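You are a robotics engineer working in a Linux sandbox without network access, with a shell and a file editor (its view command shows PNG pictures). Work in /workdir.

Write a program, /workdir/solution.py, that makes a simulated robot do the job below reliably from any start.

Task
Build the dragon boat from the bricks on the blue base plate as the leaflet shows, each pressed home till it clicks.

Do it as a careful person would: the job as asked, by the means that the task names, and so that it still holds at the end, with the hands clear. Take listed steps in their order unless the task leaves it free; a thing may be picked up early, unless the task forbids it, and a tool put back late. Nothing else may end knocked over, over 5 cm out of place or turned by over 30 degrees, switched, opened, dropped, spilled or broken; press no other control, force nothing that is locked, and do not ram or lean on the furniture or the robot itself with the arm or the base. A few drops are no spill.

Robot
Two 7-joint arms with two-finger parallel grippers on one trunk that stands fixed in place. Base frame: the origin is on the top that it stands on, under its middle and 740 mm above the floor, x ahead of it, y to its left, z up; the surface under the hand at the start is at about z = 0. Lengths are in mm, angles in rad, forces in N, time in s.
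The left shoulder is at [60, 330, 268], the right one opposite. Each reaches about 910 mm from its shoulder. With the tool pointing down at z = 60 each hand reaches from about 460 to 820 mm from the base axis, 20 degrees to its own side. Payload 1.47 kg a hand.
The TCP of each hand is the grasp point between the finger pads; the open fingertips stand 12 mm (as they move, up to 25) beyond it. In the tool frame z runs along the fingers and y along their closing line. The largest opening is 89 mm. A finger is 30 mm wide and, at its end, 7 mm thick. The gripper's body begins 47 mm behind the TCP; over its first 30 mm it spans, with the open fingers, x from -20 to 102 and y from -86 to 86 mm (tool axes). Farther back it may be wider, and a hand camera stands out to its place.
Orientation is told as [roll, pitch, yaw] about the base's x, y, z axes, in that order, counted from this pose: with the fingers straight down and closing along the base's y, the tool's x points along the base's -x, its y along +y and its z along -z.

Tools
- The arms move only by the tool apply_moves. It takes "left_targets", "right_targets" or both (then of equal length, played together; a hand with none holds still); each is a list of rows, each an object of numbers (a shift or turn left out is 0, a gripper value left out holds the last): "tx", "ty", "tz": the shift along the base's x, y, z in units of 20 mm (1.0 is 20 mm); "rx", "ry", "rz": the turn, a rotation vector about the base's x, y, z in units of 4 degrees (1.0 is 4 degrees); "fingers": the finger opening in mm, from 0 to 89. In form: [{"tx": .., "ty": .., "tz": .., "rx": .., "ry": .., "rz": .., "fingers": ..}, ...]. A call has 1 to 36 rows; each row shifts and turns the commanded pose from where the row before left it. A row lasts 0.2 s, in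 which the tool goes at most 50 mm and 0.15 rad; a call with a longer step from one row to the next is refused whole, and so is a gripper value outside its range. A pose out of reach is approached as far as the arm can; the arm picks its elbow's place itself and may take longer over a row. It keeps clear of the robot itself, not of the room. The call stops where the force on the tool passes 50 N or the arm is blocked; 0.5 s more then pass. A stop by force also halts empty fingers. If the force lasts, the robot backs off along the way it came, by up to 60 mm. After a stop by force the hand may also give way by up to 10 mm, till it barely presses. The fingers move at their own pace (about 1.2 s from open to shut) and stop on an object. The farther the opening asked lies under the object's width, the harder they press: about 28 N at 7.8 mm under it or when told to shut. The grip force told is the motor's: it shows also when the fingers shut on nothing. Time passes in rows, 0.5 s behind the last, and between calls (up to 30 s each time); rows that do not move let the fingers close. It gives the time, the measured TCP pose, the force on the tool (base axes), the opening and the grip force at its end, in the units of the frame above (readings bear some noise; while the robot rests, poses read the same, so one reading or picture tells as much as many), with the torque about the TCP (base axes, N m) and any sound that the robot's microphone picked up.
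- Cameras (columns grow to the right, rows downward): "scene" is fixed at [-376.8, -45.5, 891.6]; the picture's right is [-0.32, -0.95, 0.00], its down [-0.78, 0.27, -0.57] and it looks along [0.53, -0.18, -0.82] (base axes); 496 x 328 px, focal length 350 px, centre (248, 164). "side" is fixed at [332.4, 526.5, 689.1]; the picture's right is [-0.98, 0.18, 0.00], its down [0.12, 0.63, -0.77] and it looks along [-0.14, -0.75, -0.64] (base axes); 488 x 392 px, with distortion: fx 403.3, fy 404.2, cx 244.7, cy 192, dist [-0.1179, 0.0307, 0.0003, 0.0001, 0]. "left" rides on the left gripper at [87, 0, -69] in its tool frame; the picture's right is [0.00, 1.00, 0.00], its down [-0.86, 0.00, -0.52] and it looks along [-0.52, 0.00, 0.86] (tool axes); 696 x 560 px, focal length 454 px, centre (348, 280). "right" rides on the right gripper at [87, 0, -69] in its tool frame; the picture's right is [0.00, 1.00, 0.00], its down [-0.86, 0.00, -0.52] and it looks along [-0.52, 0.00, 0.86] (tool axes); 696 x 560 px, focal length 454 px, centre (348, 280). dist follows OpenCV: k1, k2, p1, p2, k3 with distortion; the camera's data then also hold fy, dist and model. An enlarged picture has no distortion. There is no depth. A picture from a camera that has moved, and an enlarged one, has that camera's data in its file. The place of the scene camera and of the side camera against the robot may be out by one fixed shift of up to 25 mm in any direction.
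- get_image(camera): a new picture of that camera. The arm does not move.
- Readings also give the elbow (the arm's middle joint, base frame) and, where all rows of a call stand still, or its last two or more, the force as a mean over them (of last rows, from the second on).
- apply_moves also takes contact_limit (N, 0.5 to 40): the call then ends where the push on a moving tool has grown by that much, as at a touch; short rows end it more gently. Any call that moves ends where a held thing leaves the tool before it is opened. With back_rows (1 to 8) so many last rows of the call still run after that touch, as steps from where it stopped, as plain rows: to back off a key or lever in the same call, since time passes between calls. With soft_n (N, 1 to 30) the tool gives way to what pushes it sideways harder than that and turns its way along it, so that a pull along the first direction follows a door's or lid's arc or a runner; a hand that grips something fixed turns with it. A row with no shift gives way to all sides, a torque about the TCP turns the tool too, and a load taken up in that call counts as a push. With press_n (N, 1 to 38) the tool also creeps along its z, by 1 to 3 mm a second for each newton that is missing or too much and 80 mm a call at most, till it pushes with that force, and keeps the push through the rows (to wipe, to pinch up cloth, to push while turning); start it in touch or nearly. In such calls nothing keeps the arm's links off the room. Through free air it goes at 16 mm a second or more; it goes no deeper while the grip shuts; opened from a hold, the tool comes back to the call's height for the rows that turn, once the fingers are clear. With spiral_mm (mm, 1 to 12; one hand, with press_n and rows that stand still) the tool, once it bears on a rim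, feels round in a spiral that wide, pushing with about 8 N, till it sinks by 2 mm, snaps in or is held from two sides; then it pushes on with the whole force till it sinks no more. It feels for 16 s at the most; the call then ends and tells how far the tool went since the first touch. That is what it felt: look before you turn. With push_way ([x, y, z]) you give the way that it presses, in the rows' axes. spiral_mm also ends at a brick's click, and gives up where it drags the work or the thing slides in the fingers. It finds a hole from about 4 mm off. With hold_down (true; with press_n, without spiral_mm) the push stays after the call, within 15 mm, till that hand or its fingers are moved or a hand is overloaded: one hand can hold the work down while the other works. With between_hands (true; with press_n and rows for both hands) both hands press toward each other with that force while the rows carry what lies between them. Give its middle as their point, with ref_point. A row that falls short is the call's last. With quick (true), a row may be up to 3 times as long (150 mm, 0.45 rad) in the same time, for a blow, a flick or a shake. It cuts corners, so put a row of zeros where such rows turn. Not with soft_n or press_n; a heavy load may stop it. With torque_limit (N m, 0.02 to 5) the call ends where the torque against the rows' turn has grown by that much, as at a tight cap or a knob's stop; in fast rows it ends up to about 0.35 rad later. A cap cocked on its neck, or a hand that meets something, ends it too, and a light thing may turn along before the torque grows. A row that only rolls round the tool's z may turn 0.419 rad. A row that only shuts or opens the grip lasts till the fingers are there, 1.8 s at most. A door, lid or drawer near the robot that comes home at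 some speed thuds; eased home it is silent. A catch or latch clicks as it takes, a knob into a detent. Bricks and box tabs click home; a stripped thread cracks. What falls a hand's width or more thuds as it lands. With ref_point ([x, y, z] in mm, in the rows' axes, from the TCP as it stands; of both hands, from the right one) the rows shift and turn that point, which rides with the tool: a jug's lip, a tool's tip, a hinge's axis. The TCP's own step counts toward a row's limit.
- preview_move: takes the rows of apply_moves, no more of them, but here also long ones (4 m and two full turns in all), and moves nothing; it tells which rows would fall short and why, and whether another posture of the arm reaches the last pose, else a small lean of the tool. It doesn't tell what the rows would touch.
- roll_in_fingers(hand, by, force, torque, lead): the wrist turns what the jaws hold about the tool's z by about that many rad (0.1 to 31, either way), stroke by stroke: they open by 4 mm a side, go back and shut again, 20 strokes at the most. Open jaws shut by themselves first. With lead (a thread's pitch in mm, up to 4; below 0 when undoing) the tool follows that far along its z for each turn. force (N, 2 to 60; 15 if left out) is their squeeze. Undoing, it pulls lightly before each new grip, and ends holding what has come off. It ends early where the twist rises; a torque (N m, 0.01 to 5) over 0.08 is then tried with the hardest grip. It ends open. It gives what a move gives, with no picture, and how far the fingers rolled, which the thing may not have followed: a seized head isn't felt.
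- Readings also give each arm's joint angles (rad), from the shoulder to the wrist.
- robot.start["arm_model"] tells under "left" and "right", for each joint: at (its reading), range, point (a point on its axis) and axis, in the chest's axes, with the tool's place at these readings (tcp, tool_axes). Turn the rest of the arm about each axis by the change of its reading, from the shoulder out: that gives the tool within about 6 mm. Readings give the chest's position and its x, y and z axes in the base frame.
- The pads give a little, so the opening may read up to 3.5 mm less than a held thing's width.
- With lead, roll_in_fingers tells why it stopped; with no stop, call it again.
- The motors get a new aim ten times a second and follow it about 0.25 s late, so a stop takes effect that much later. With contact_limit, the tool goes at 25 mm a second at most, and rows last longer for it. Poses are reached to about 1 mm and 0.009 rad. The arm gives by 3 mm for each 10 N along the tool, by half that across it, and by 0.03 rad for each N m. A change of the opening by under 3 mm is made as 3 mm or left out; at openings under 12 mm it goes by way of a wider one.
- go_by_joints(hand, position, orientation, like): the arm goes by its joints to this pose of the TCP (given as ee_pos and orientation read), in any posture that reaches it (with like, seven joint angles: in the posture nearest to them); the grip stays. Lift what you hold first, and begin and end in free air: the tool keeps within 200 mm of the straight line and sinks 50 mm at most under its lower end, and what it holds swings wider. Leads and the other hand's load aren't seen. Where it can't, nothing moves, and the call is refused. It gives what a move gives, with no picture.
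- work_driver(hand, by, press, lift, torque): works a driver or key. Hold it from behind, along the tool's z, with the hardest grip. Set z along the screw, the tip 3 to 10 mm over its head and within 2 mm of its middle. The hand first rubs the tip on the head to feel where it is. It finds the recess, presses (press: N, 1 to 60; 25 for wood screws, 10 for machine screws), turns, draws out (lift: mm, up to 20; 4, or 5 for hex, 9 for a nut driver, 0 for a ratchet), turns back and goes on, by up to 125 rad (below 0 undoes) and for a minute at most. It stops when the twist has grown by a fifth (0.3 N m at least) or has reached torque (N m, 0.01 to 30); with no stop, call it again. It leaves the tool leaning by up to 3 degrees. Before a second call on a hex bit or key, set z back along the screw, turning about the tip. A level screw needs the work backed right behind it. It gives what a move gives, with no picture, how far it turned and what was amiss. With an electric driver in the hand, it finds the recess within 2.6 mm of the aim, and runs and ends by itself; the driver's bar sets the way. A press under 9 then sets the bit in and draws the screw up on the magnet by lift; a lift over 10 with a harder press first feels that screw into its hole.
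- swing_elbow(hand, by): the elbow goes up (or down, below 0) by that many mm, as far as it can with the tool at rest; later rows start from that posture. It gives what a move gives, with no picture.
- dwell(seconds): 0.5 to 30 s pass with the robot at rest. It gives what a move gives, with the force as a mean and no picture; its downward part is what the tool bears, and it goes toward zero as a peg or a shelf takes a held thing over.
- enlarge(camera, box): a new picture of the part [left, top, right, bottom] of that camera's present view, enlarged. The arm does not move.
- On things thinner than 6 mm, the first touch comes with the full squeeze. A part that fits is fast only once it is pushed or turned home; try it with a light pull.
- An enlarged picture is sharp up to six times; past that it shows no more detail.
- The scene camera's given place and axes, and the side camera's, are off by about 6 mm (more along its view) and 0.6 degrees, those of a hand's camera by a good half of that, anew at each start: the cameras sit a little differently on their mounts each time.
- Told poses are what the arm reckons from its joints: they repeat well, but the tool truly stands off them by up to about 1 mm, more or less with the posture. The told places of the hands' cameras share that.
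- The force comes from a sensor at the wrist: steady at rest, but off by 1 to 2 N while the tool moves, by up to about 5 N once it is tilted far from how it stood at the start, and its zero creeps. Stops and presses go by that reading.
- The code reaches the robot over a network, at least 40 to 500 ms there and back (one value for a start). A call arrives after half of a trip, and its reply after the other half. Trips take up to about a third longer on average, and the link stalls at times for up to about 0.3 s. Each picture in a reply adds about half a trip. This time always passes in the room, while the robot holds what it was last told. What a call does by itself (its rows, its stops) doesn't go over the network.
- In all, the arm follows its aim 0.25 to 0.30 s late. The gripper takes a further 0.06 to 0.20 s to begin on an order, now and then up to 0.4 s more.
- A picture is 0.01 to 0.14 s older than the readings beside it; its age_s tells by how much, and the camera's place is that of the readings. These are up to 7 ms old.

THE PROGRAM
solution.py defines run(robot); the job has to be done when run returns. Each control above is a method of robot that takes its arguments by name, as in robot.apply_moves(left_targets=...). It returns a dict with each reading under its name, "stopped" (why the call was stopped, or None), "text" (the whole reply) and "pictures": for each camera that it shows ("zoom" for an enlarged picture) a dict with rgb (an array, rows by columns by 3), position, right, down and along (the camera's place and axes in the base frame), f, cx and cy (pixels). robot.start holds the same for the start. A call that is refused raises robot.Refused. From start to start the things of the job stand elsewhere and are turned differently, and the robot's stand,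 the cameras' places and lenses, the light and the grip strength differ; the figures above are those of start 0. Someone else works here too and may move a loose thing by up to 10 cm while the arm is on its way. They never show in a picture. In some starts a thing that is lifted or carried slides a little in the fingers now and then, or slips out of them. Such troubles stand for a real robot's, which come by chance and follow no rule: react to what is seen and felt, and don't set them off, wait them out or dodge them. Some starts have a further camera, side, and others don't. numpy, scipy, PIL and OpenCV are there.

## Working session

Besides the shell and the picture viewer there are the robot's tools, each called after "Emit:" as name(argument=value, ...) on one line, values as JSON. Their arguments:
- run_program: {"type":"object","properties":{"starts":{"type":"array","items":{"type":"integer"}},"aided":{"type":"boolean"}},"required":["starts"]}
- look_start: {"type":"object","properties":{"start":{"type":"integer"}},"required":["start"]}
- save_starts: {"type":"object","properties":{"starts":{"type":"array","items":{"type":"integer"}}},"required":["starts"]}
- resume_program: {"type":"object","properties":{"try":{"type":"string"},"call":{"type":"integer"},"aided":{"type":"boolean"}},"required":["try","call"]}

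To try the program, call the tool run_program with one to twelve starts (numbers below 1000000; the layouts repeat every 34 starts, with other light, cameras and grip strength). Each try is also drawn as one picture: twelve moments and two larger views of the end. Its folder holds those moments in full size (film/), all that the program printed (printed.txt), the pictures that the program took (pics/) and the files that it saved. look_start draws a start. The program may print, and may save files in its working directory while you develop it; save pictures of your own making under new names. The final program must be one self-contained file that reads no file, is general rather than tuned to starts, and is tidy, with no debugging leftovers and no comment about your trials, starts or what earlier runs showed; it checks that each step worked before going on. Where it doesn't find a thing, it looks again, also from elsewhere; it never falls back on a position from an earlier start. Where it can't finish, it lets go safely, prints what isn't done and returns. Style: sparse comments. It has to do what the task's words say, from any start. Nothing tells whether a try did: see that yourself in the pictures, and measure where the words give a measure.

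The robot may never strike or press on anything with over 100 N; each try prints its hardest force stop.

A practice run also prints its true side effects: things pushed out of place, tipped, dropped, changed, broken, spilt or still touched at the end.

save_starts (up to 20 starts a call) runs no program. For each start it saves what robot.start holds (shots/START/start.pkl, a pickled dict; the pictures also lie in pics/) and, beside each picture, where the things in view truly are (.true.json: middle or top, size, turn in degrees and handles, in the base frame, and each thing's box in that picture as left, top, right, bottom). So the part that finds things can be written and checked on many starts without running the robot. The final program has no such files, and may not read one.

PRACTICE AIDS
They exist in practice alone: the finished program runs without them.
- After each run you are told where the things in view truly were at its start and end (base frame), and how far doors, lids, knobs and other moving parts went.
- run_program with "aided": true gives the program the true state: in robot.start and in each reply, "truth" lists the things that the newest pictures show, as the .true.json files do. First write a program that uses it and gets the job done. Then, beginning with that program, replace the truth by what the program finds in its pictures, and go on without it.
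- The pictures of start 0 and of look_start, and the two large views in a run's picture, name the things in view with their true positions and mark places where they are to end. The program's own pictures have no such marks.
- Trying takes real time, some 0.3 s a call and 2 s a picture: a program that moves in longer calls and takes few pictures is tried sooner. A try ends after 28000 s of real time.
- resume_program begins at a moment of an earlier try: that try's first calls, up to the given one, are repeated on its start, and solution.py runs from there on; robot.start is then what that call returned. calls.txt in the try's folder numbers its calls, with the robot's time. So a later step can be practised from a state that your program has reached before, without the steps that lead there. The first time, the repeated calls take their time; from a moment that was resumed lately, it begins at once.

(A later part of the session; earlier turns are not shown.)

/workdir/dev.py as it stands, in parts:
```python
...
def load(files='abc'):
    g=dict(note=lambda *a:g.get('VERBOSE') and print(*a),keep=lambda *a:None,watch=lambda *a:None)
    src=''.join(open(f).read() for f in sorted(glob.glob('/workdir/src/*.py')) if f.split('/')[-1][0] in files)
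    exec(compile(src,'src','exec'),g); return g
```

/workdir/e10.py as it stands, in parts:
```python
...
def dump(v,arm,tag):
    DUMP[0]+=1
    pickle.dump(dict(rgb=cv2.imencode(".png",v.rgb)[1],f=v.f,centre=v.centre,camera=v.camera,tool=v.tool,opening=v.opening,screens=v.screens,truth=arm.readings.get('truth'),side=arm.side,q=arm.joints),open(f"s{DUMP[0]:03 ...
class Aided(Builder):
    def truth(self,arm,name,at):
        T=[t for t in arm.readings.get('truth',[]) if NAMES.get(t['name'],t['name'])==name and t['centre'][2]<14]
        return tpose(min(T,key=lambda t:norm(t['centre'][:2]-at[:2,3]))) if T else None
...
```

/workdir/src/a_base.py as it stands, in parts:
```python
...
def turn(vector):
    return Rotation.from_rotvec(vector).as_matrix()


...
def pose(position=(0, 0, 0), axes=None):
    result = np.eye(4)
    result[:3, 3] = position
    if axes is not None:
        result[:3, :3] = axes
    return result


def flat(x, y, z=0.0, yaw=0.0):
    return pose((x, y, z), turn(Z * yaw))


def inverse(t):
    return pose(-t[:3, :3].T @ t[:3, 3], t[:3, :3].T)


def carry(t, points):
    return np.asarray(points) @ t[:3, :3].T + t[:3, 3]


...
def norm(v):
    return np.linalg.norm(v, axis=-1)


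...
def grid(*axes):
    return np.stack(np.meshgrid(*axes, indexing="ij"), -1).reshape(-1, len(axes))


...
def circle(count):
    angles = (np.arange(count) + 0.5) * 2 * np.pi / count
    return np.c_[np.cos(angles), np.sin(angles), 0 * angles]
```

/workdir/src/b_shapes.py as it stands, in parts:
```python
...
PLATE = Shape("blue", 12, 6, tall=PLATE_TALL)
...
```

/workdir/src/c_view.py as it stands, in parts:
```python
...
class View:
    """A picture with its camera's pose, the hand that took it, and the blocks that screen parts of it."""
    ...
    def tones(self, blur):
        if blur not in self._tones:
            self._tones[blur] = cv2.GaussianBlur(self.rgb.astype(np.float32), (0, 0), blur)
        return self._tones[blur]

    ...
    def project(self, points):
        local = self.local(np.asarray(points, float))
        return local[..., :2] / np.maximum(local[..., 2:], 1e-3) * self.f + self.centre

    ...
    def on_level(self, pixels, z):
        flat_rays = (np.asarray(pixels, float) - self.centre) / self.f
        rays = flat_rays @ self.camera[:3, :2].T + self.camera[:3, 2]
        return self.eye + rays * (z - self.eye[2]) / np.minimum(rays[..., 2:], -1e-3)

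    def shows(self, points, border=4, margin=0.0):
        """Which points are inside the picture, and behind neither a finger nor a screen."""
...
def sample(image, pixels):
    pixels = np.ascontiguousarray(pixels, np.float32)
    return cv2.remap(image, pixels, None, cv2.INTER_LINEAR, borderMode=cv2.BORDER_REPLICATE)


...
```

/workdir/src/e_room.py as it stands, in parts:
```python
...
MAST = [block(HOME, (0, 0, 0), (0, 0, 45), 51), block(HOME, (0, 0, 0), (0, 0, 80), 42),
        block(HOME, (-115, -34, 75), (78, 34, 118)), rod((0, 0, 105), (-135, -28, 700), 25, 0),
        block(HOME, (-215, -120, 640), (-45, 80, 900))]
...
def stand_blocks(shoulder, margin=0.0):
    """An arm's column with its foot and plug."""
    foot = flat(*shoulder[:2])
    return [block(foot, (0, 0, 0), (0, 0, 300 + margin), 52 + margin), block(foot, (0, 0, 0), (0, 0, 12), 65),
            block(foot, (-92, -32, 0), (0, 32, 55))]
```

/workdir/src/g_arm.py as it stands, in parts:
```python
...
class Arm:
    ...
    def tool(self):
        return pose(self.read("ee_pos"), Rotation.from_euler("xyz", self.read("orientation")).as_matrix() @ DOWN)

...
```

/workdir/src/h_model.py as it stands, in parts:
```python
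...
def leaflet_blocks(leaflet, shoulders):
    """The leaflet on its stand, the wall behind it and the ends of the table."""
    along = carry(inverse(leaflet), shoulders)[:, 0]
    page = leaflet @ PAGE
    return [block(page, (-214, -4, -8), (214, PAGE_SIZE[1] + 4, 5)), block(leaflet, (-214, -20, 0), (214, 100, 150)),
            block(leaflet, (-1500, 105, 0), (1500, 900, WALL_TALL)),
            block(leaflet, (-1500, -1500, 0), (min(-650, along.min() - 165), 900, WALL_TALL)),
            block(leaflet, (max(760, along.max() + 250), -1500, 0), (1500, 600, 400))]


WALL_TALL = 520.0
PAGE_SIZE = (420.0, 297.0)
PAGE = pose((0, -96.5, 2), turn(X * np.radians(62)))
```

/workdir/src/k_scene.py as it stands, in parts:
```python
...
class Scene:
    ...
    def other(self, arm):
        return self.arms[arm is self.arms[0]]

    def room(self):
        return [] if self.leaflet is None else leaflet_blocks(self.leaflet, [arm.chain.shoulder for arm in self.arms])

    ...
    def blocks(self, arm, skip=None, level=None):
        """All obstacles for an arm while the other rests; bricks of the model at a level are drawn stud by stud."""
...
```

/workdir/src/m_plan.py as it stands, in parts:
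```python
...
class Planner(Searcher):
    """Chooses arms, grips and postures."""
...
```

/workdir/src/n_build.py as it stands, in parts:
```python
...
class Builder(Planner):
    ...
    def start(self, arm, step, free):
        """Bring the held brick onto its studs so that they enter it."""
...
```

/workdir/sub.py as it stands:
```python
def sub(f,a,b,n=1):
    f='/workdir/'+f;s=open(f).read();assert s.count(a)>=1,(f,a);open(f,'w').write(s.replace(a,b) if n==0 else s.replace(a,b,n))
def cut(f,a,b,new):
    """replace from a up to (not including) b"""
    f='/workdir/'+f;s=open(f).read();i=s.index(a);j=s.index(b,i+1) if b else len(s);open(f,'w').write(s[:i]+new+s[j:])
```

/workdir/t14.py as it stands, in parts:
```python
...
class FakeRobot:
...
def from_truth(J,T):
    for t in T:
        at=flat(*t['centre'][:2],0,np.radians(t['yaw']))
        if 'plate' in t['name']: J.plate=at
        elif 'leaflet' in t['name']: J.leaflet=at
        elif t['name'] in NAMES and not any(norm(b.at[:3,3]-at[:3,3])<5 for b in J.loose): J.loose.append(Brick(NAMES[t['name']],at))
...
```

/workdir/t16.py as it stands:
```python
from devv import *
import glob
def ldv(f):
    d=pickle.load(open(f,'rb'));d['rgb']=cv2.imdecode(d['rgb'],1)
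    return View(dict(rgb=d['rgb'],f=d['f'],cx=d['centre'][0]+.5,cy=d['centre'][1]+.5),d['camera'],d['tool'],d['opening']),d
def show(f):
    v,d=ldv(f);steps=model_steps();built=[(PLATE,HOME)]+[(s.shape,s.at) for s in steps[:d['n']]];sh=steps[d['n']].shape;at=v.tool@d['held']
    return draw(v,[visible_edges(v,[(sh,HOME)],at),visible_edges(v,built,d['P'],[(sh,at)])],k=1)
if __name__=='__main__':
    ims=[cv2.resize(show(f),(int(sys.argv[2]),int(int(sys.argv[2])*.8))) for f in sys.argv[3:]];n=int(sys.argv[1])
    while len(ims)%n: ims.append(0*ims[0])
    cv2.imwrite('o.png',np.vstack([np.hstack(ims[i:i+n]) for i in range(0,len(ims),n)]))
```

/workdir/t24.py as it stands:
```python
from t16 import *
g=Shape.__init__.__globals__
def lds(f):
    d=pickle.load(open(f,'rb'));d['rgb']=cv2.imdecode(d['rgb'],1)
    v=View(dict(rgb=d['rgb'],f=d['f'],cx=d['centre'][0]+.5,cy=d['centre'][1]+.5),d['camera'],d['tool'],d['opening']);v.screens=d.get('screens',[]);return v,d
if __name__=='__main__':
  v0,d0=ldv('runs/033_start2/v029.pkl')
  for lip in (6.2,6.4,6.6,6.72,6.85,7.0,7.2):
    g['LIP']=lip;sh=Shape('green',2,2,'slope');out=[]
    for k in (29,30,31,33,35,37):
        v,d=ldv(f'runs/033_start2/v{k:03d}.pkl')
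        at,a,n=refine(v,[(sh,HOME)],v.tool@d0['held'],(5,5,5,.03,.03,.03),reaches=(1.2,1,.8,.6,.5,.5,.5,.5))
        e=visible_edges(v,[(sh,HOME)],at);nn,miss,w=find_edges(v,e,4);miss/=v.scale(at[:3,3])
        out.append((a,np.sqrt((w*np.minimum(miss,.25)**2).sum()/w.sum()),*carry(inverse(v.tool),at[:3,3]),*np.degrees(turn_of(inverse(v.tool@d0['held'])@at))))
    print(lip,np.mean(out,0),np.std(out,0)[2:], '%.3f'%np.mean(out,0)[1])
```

View /workdir/o.png

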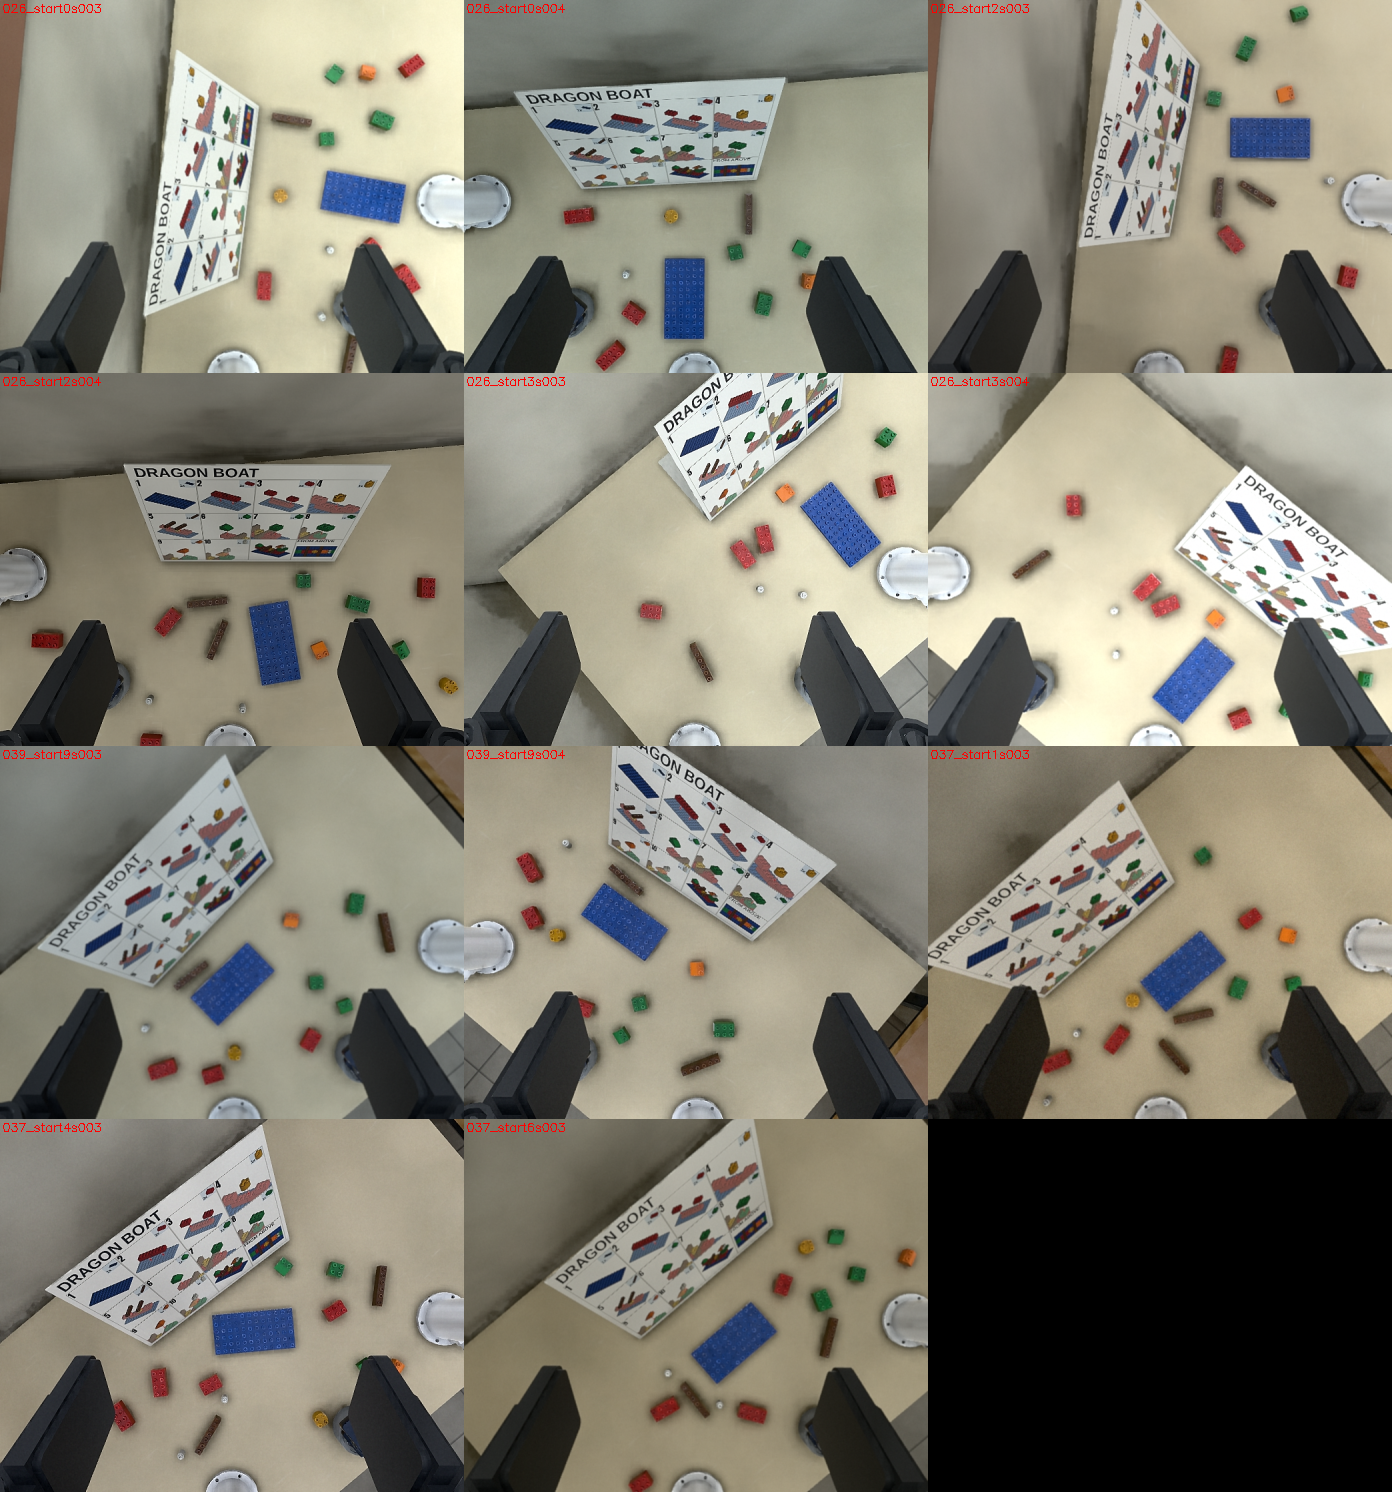

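```bash
cd /workdir && cat > t29.py <<'EOF'
from t24 import *
import glob,ov
def leaf_truth(s):
    t=[t for t in ov.truth(s) if 'leaflet' in t['name']][0];return flat(*t['centre'][:2],0,np.radians(t['yaw'])),t
def rect(v,fr,k=1):
    G=grid(np.arange(320,-20,-1/k),np.arange(-230,230,1/k));P=carry(fr,np.c_[G[:,1],G[:,0],0*G[:,0]])
    return sample(v.rgb,v.project(P).reshape(340*k,460*k,2))
if __name__=='__main__':
  ims=[]
  for f in ['026_start0/s003','026_start0/s004','026_start2/s004','039_start9/s003','039_start9/s004','037_start4/s003']:
    v,d=lds(f'runs/{f}_leaf.pkl');L,t=leaf_truth(int(f.split('start')[1].split('/')[0]));print(t['centre'],t['size'],t['yaw'])
    im=np.ascontiguousarray(rect(v,L@PAGE)[...,::-1]);cv2.rectangle(im,(20,320-297),(440,320),(0,0,255));ims.append(im)
  cv2.imwrite('o.png',np.vstack([np.hstack(ims[:3]),np.hstack(ims[3:])]))
EOF
python t29.py
```

```text
[448.0, 83.0, 133.0] [420.0, 193.0, 265.0] -47.0
[448.0, 83.0, 133.0] [420.0, 193.0, 265.0] -47.0
[511.0, -8.0, 133.0] [420.0, 193.0, 265.0] -50.0
[555.0, 71.0, 133.0] [420.0, 193.0, 265.0] -84.0
[555.0, 71.0, 133.0] [420.0, 193.0, 265.0] -84.0
[546.0, 35.0, 133.0] [420.0, 193.0, 265.0] -93.0
```

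View /workdir/o.png

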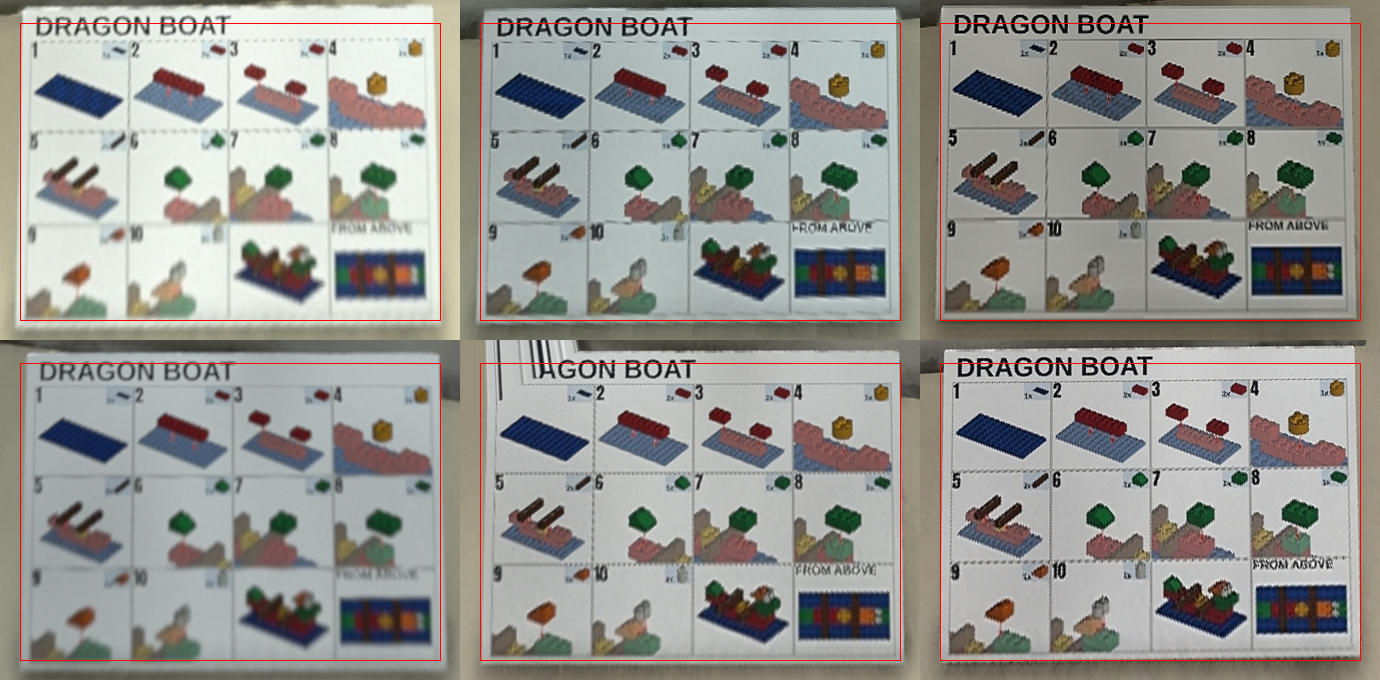

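```bash
cd /workdir && cat ov.py | head -30; cat > t30.py <<'EOF'
from t29 import *
from t14 import FakeRobot,from_truth,setq
def start_views(s):
    st=pickle.load(open(f'shots/{s}/start.pkl','rb'));J=Planner(FakeRobot(st));from_truth(J,ov.truth(s));out=[]
    for a in J.arms:
        v=View(a.blank,a.tool@a.mount,a.tool,a.opening);o=J.other(a)
        v.screens=MAST+stand_blocks(a.chain.shoulder)+stand_blocks(o.chain.shoulder)+J.room()+a.blocks(a.joints,0)[:6]+o.blocks(o.joints,0)
        out.append(v)
    return J,out
def table_tone(v,J):
    px=grid(np.arange(0,v.size[0],8),np.arange(0,v.size[1],8));P=v.on_level(px,0);L=carry(inverse(J.leaflet),P)
    ok=v.shows(P,2,8)&(np.abs(L[:,0])<640)&(L[:,1]>-670)&(L[:,1]<100)
    return np.median(v.rgb[px[ok,1],px[ok,0]],0) if ok.sum()>50 else None
if __name__=='__main__':
  rows=[]
  for s in range(40):
    if s==25: continue
    J,vs=start_views(s)
    if s in (0,1,2,3,4,6,9): vs+=[lds(f)[0] for f in sorted(glob.glob(f'runs/*_start{s}/s00[345]_*.pkl'))[:3] if 'zoom' not in f]
    for v in vs:
        tone=table_tone(v,J)
        if tone is None: continue
        for sh,at in [(b.shape,b.at) for b in J.loose]+[(PLATE,J.plate)]:
            P=carry(at,sh.middle+(sh.corners-sh.middle)*.55)
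            if not v.shows(carry(at,sh.corners),10,15).all(): continue
            m=np.zeros(v.rgb.shape[:2],np.uint8);cv2.fillConvexPoly(m,cv2.convexHull(v.project(P).round().astype(np.int32)),1)
            px=v.tones(1.0)[m>0];rows.append((sh.colour,s,tone,px[np.random.randint(0,len(px),30)]))
  pickle.dump(rows,open('cols.pkl','wb'))
  im=np.full((700,1400,3),40,np.uint8);C=dict(red=(0,0,255),green=(0,255,0),blue=(255,80,0),yellow=(0,255,255),orange=(0,140,255),brown=(90,120,170),white=(255,255,255))
  for c,s,tone,px in rows:
    r=np.log((px+12)/(tone+12));a=r[:,0]-r[:,1];b=r[:,2]-r[:,1];l=r.mean(1)
    for x,y,z in zip(a,b,l):
        cv2.circle(im,(int(300+x*200),int(350-y*200)),1,C[c]);cv2.circle(im,(int(1000+x*200),int(150-z*250)),1,C[c])
  for x in np.arange(-1.5,2,.5): cv2.line(im,(int(300+x*200),0),(int(300+x*200),700),(90,90,90));cv2.line(im,(0,int(350-x*200)),(700,int(350-x*200)),(90,90,90));cv2.line(im,(int(1000+x*200),0),(int(1000+x*200),700),(90,90,90));cv2.line(im,(700,int(150+x*250)),(1400,int(150+x*250)),(90,90,90))
  cv2.imwrite('o.png',im);T=np.array([r[2] for r in rows]);print(len(rows),np.percentile(T,[0,10,50,90,100],axis=0),np.percentile(np.log(T[:,[0,2]]/T[:,1:2]),[0,10,50,90,100],axis=0))
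EOF
python t30.py
```

```text
import pickle,json,glob,os,numpy as np,cv2
def truth(s):
    th={}
    out=[]
    for f in glob.glob(f'shots/{s}/pics/*.true.json'):
        for t in json.load(open(f))['things']:
            k=(t['name'],tuple(t['centre']))
            th[k]=t
    return list(th.values())
if __name__=='__main__':
  for s in range(40):
    if not os.path.exists(f'shots/{s}/start.pkl'): continue
    st=pickle.load(open(f'shots/{s}/start.pkl','rb'))
    T=truth(s)
    p=[t for t in T if 'plate' in t['name']]
    l=[t for t in T if 'leaflet' in t['name']]
    b=[t for t in T if 'brick' in t['name']]
    o=[t['name'] for t in T if t not in p+l+b]
    c=np.array([t['centre'] for t in b])
    print(s,list(st['pictures']),'plate',[(t['centre'],t['yaw'],t['size']) for t in p],'leaf',[(t['centre'],t['yaw'],t['size']) for t in l],len(b),c.min(0),c.max(0),o)
    print('    ',st['left_ee_pos'],st['right_ee_pos'],st['chest position'],st['pictures']['scene']['position'],st['pictures']['scene']['rgb'].shape,st['pictures']['left']['rgb'].shape,st['pictures']['left']['f'], st['arm_model']['left']['point'][0])
355 [[138.  129.  104. ]
 [147.  138.  115.2]
 [169.  160.  139. ]
 [220.  211.  184. ]
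 [228.  219.  195. ]] [[-0.05 -0.24]
 [ 0.01 -0.2 ]
 [ 0.05 -0.16]
 [ 0.09 -0.12]
 [ 0.12 -0.06]]
```

View /workdir/o.png

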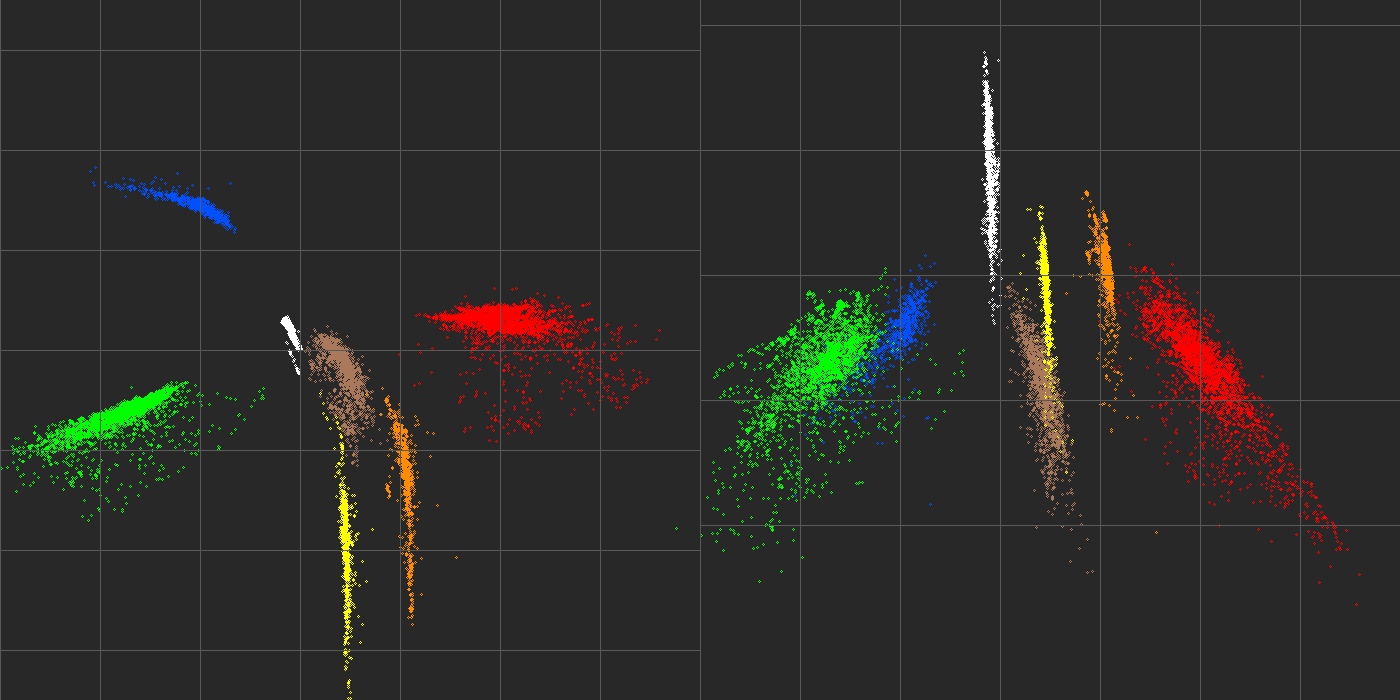

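```bash
cd /workdir && cat > src/i_find.py <<'EOF'


COLOURS = ("red", "orange", "yellow", "green", "blue", "brown", "white")


def paints(view, table):
    """Each pixel's brick colour as an index, or -1; colours are judged against the table's."""
    ratios = np.log((view.tones(1.0) + 12) / (table + 12))
    warm, cool, light = ratios[..., 0] - ratios[..., 1], ratios[..., 2] - ratios[..., 1], ratios.mean(2)
    tests = [(warm > 0.7) | ((warm > 0.42) & (cool > 0.1 - 0.6 * warm)),
             (warm > 0.39) & (light > -1.3),
             (warm > 0.03) & (cool < np.minimum(-0.3, 0.5 * light)),
             (warm < -0.2) & (cool < 0.15),
             (warm < -0.12) & (cool > 0.38),
             (warm > 0.09) & (light < -0.45),
             (cool - warm > 0.1) & (cool < 0.3) & (light > -0.6)]
    return np.select(tests, range(len(COLOURS)), -1)
EOF
cat > t31.py <<'EOF'
from t30 import *
PAL=np.array([(0,0,255),(0,140,255),(0,255,255),(0,255,0),(255,80,0),(40,70,130),(255,255,255),(90,90,90)],np.uint8)
def scene_of(s):
    st=pickle.load(open(f'shots/{s%34}/start.pkl','rb'));J=Planner(FakeRobot(st));from_truth(J,ov.truth(s%34));return J
def tones_of(run):
    s=int(run.split('start')[1]);J=scene_of(s);T={}
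    for f in sorted(glob.glob(f'{run}/s*_leaf.pkl')):
        v,d=lds(f);T[d['side']]=table_tone(v,J)
    return J,T
if __name__=='__main__':
  ims=[]
  for f in sys.argv[1:]:
    J,T=tones_of(f.rsplit('/',1)[0]);v,d=lds(f);print(f,T[d['side']],np.median(v.rgb.reshape(-1,3),0),v.size)
    for im in (v.rgb[...,::-1],PAL[paints(v,T[d['side']])]): ims.append(cv2.resize(im,(348,280),interpolation=cv2.INTER_AREA))
  cv2.imwrite('o.png',np.vstack([np.hstack(ims[i:i+4]) for i in range(0,len(ims),4)]))
EOF
python - <<'EOF' > a.txt
from t31 import *
for run in ['runs/026_start0','runs/039_start9','runs/037_start6','runs/038_start1']:
    k=0
    for f in sorted(glob.glob(run+'/s*_zoom.pkl')):
        v,d=lds(f);c=v.on_level(v.size/2,12);t=min(d['truth'],key=lambda t:norm(t['centre']-c))
        if ('white' in t['name'] and k%2==0) or ('brown' in t['name'] and k<2): print(f);k+=1 if 'white' in t['name'] else 2
EOF
python t31.py $(cat a.txt) runs/026_start0/s003_leaf.pkl runs/026_start2/s004_leaf.pkl
```

```text
runs/026_start0/s012_zoom.pkl [160. 162. 142.] [157. 159. 139.] [696 560]
runs/026_start0/s017_zoom.pkl [160. 162. 142.] [157. 159. 140.] [696 560]
runs/039_start9/s009_zoom.pkl [171. 164. 144.] [175. 168. 147.] [696 560]
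runs/039_start9/s019_zoom.pkl [158. 157. 139.] [170. 169. 149.] [696 560]
runs/037_start6/s010_zoom.pkl [147. 138. 113.] [150. 142. 116.] [696 560]
runs/037_start6/s016_zoom.pkl [147. 138. 113.] [154. 145. 119.] [696 560]
runs/038_start1/s010_zoom.pkl [175. 166. 139.] [144. 137. 125.] [696 560]
runs/026_start0/s003_leaf.pkl [221. 217. 185.] [175. 176. 160.] [696 560]
runs/026_start2/s004_leaf.pkl [143. 135. 114.] [120. 115. 102.] [696 560]Traceback (most recent call last):
  File "/workdir/t31.py", line 15, in <module>
    cv2.imwrite('o.png',np.vstack([np.hstack(ims[i:i+4]) for i in range(0,len(ims),4)]))
                        ~~~~~~~~~^^^^^^^^^^^^^^^^^^^^^^^^^^^^^^^^^^^^^^^^^^^^^^^^^^^^^^
    return _nx.concatenate(arrs, 0, dtype=dtype, casting=casting)
           ~~~~~~~~~~~~~~~^^^^^^^^^^^^^^^^^^^^^^^^^^^^^^^^^^^^^^^
ValueError: all the input array dimensions except for the concatenation axis must match exactly, but along dimension 1, the array at index 0 has size 1392 and the array at index 4 has size 696
```

View /workdir/o.png

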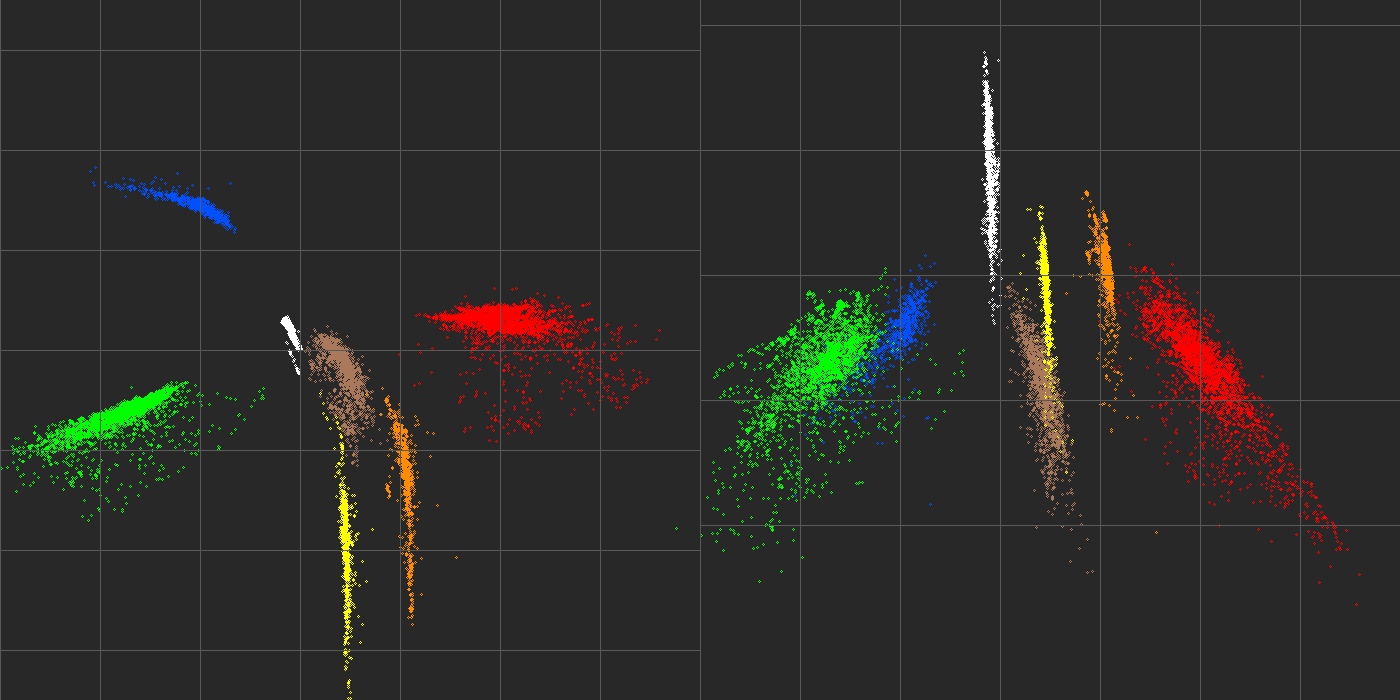

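```bash
cd /workdir && sed -i "s/^  cv2.imwrite('o.png',np.vstack/  ims+=[ims[0]*0]*(-len(ims)%4);cv2.imwrite('o.png',np.vstack/" t31.py && python t31.py $(head -6 a.txt) runs/026_start0/s003_leaf.pkl runs/026_start2/s004_leaf.pkl >/dev/null && echo ok
```

```text
ok
```

View /workdir/o.png

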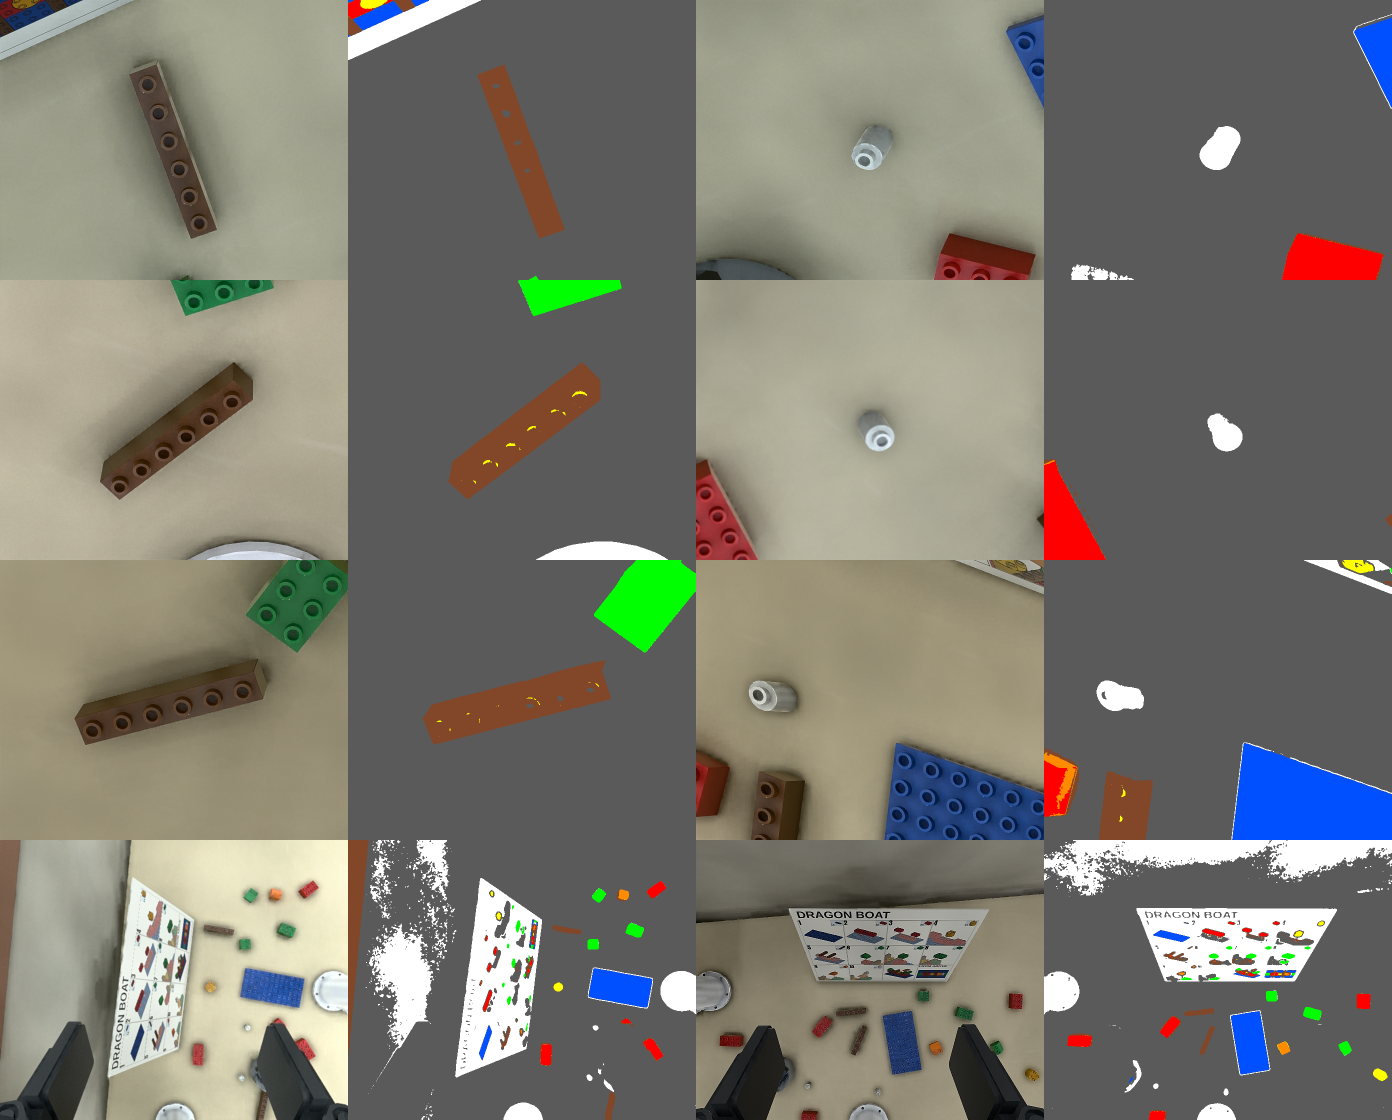

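```bash
cd /workdir && python - <<'EOF'
from sub import *
sub('src/h_model.py','''PAGE_SIZE = (420.0, 297.0)
PAGE = pose((0, -96.5, 2), turn(X * np.radians(62)))''','''PAGE = pose((0, -97, 2), turn(X * np.radians(60)))''')
sub('src/h_model.py','(214, PAGE_SIZE[1] + 4, 5))','(214, 312, 9))')
EOF
cat > t32.py <<'EOF'
from t29 import *
acc=[]
for f in ['026_start0/s004','026_start2/s004','039_start9/s003','037_start4/s003','026_start2/s003']:
    v,d=lds(f'runs/{f}_leaf.pkl');L,t=leaf_truth(int(f.split('start')[1].split('/')[0]))
    im=rect(v,L@PAGE).astype(np.float32).min(2);im/=np.percentile(im[30:310,30:430],80)
    if acc:
        r=cv2.matchTemplate(im,acc[0][25:315,25:435],cv2.TM_CCOEFF_NORMED);y,x=np.unravel_index(r.argmax(),r.shape);print(x-25,y-25,r.max());im=np.roll(im,(25-y,25-x),(0,1))
    acc.append(im)
m=np.median(acc,0);cv2.imwrite('o.png',np.hstack([m,acc[2]])*200)
ink=cv2.GaussianBlur(1-m,(0,0),7)[20+10:320:20,20+10:440:20]
for r in np.clip(np.round(ink*11),0,9).astype(int): print(''.join(map(str,r)))
EOF
python t32.py
```

```text
-1 -2 0.9374995
4 5 0.93509334
2 -2 0.9390781
3 -6 0.9372525
233333233310000000000
211122111220001200011
110011110112001100011
277311586103231234300
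148972467414663365321
111211113210132355552
211133111320003300022
134311131011220003200
166511153144730316500
124641145446641355200
211133112322211232211
111111000116432134431
115311031028996399983
232213252012586388772
454534554122122222222[ WARN:0@0.401] global loadsave.cpp:1063 imwrite_ Unsupported depth image for selected encoder is fallbacked to CV_8U.
```

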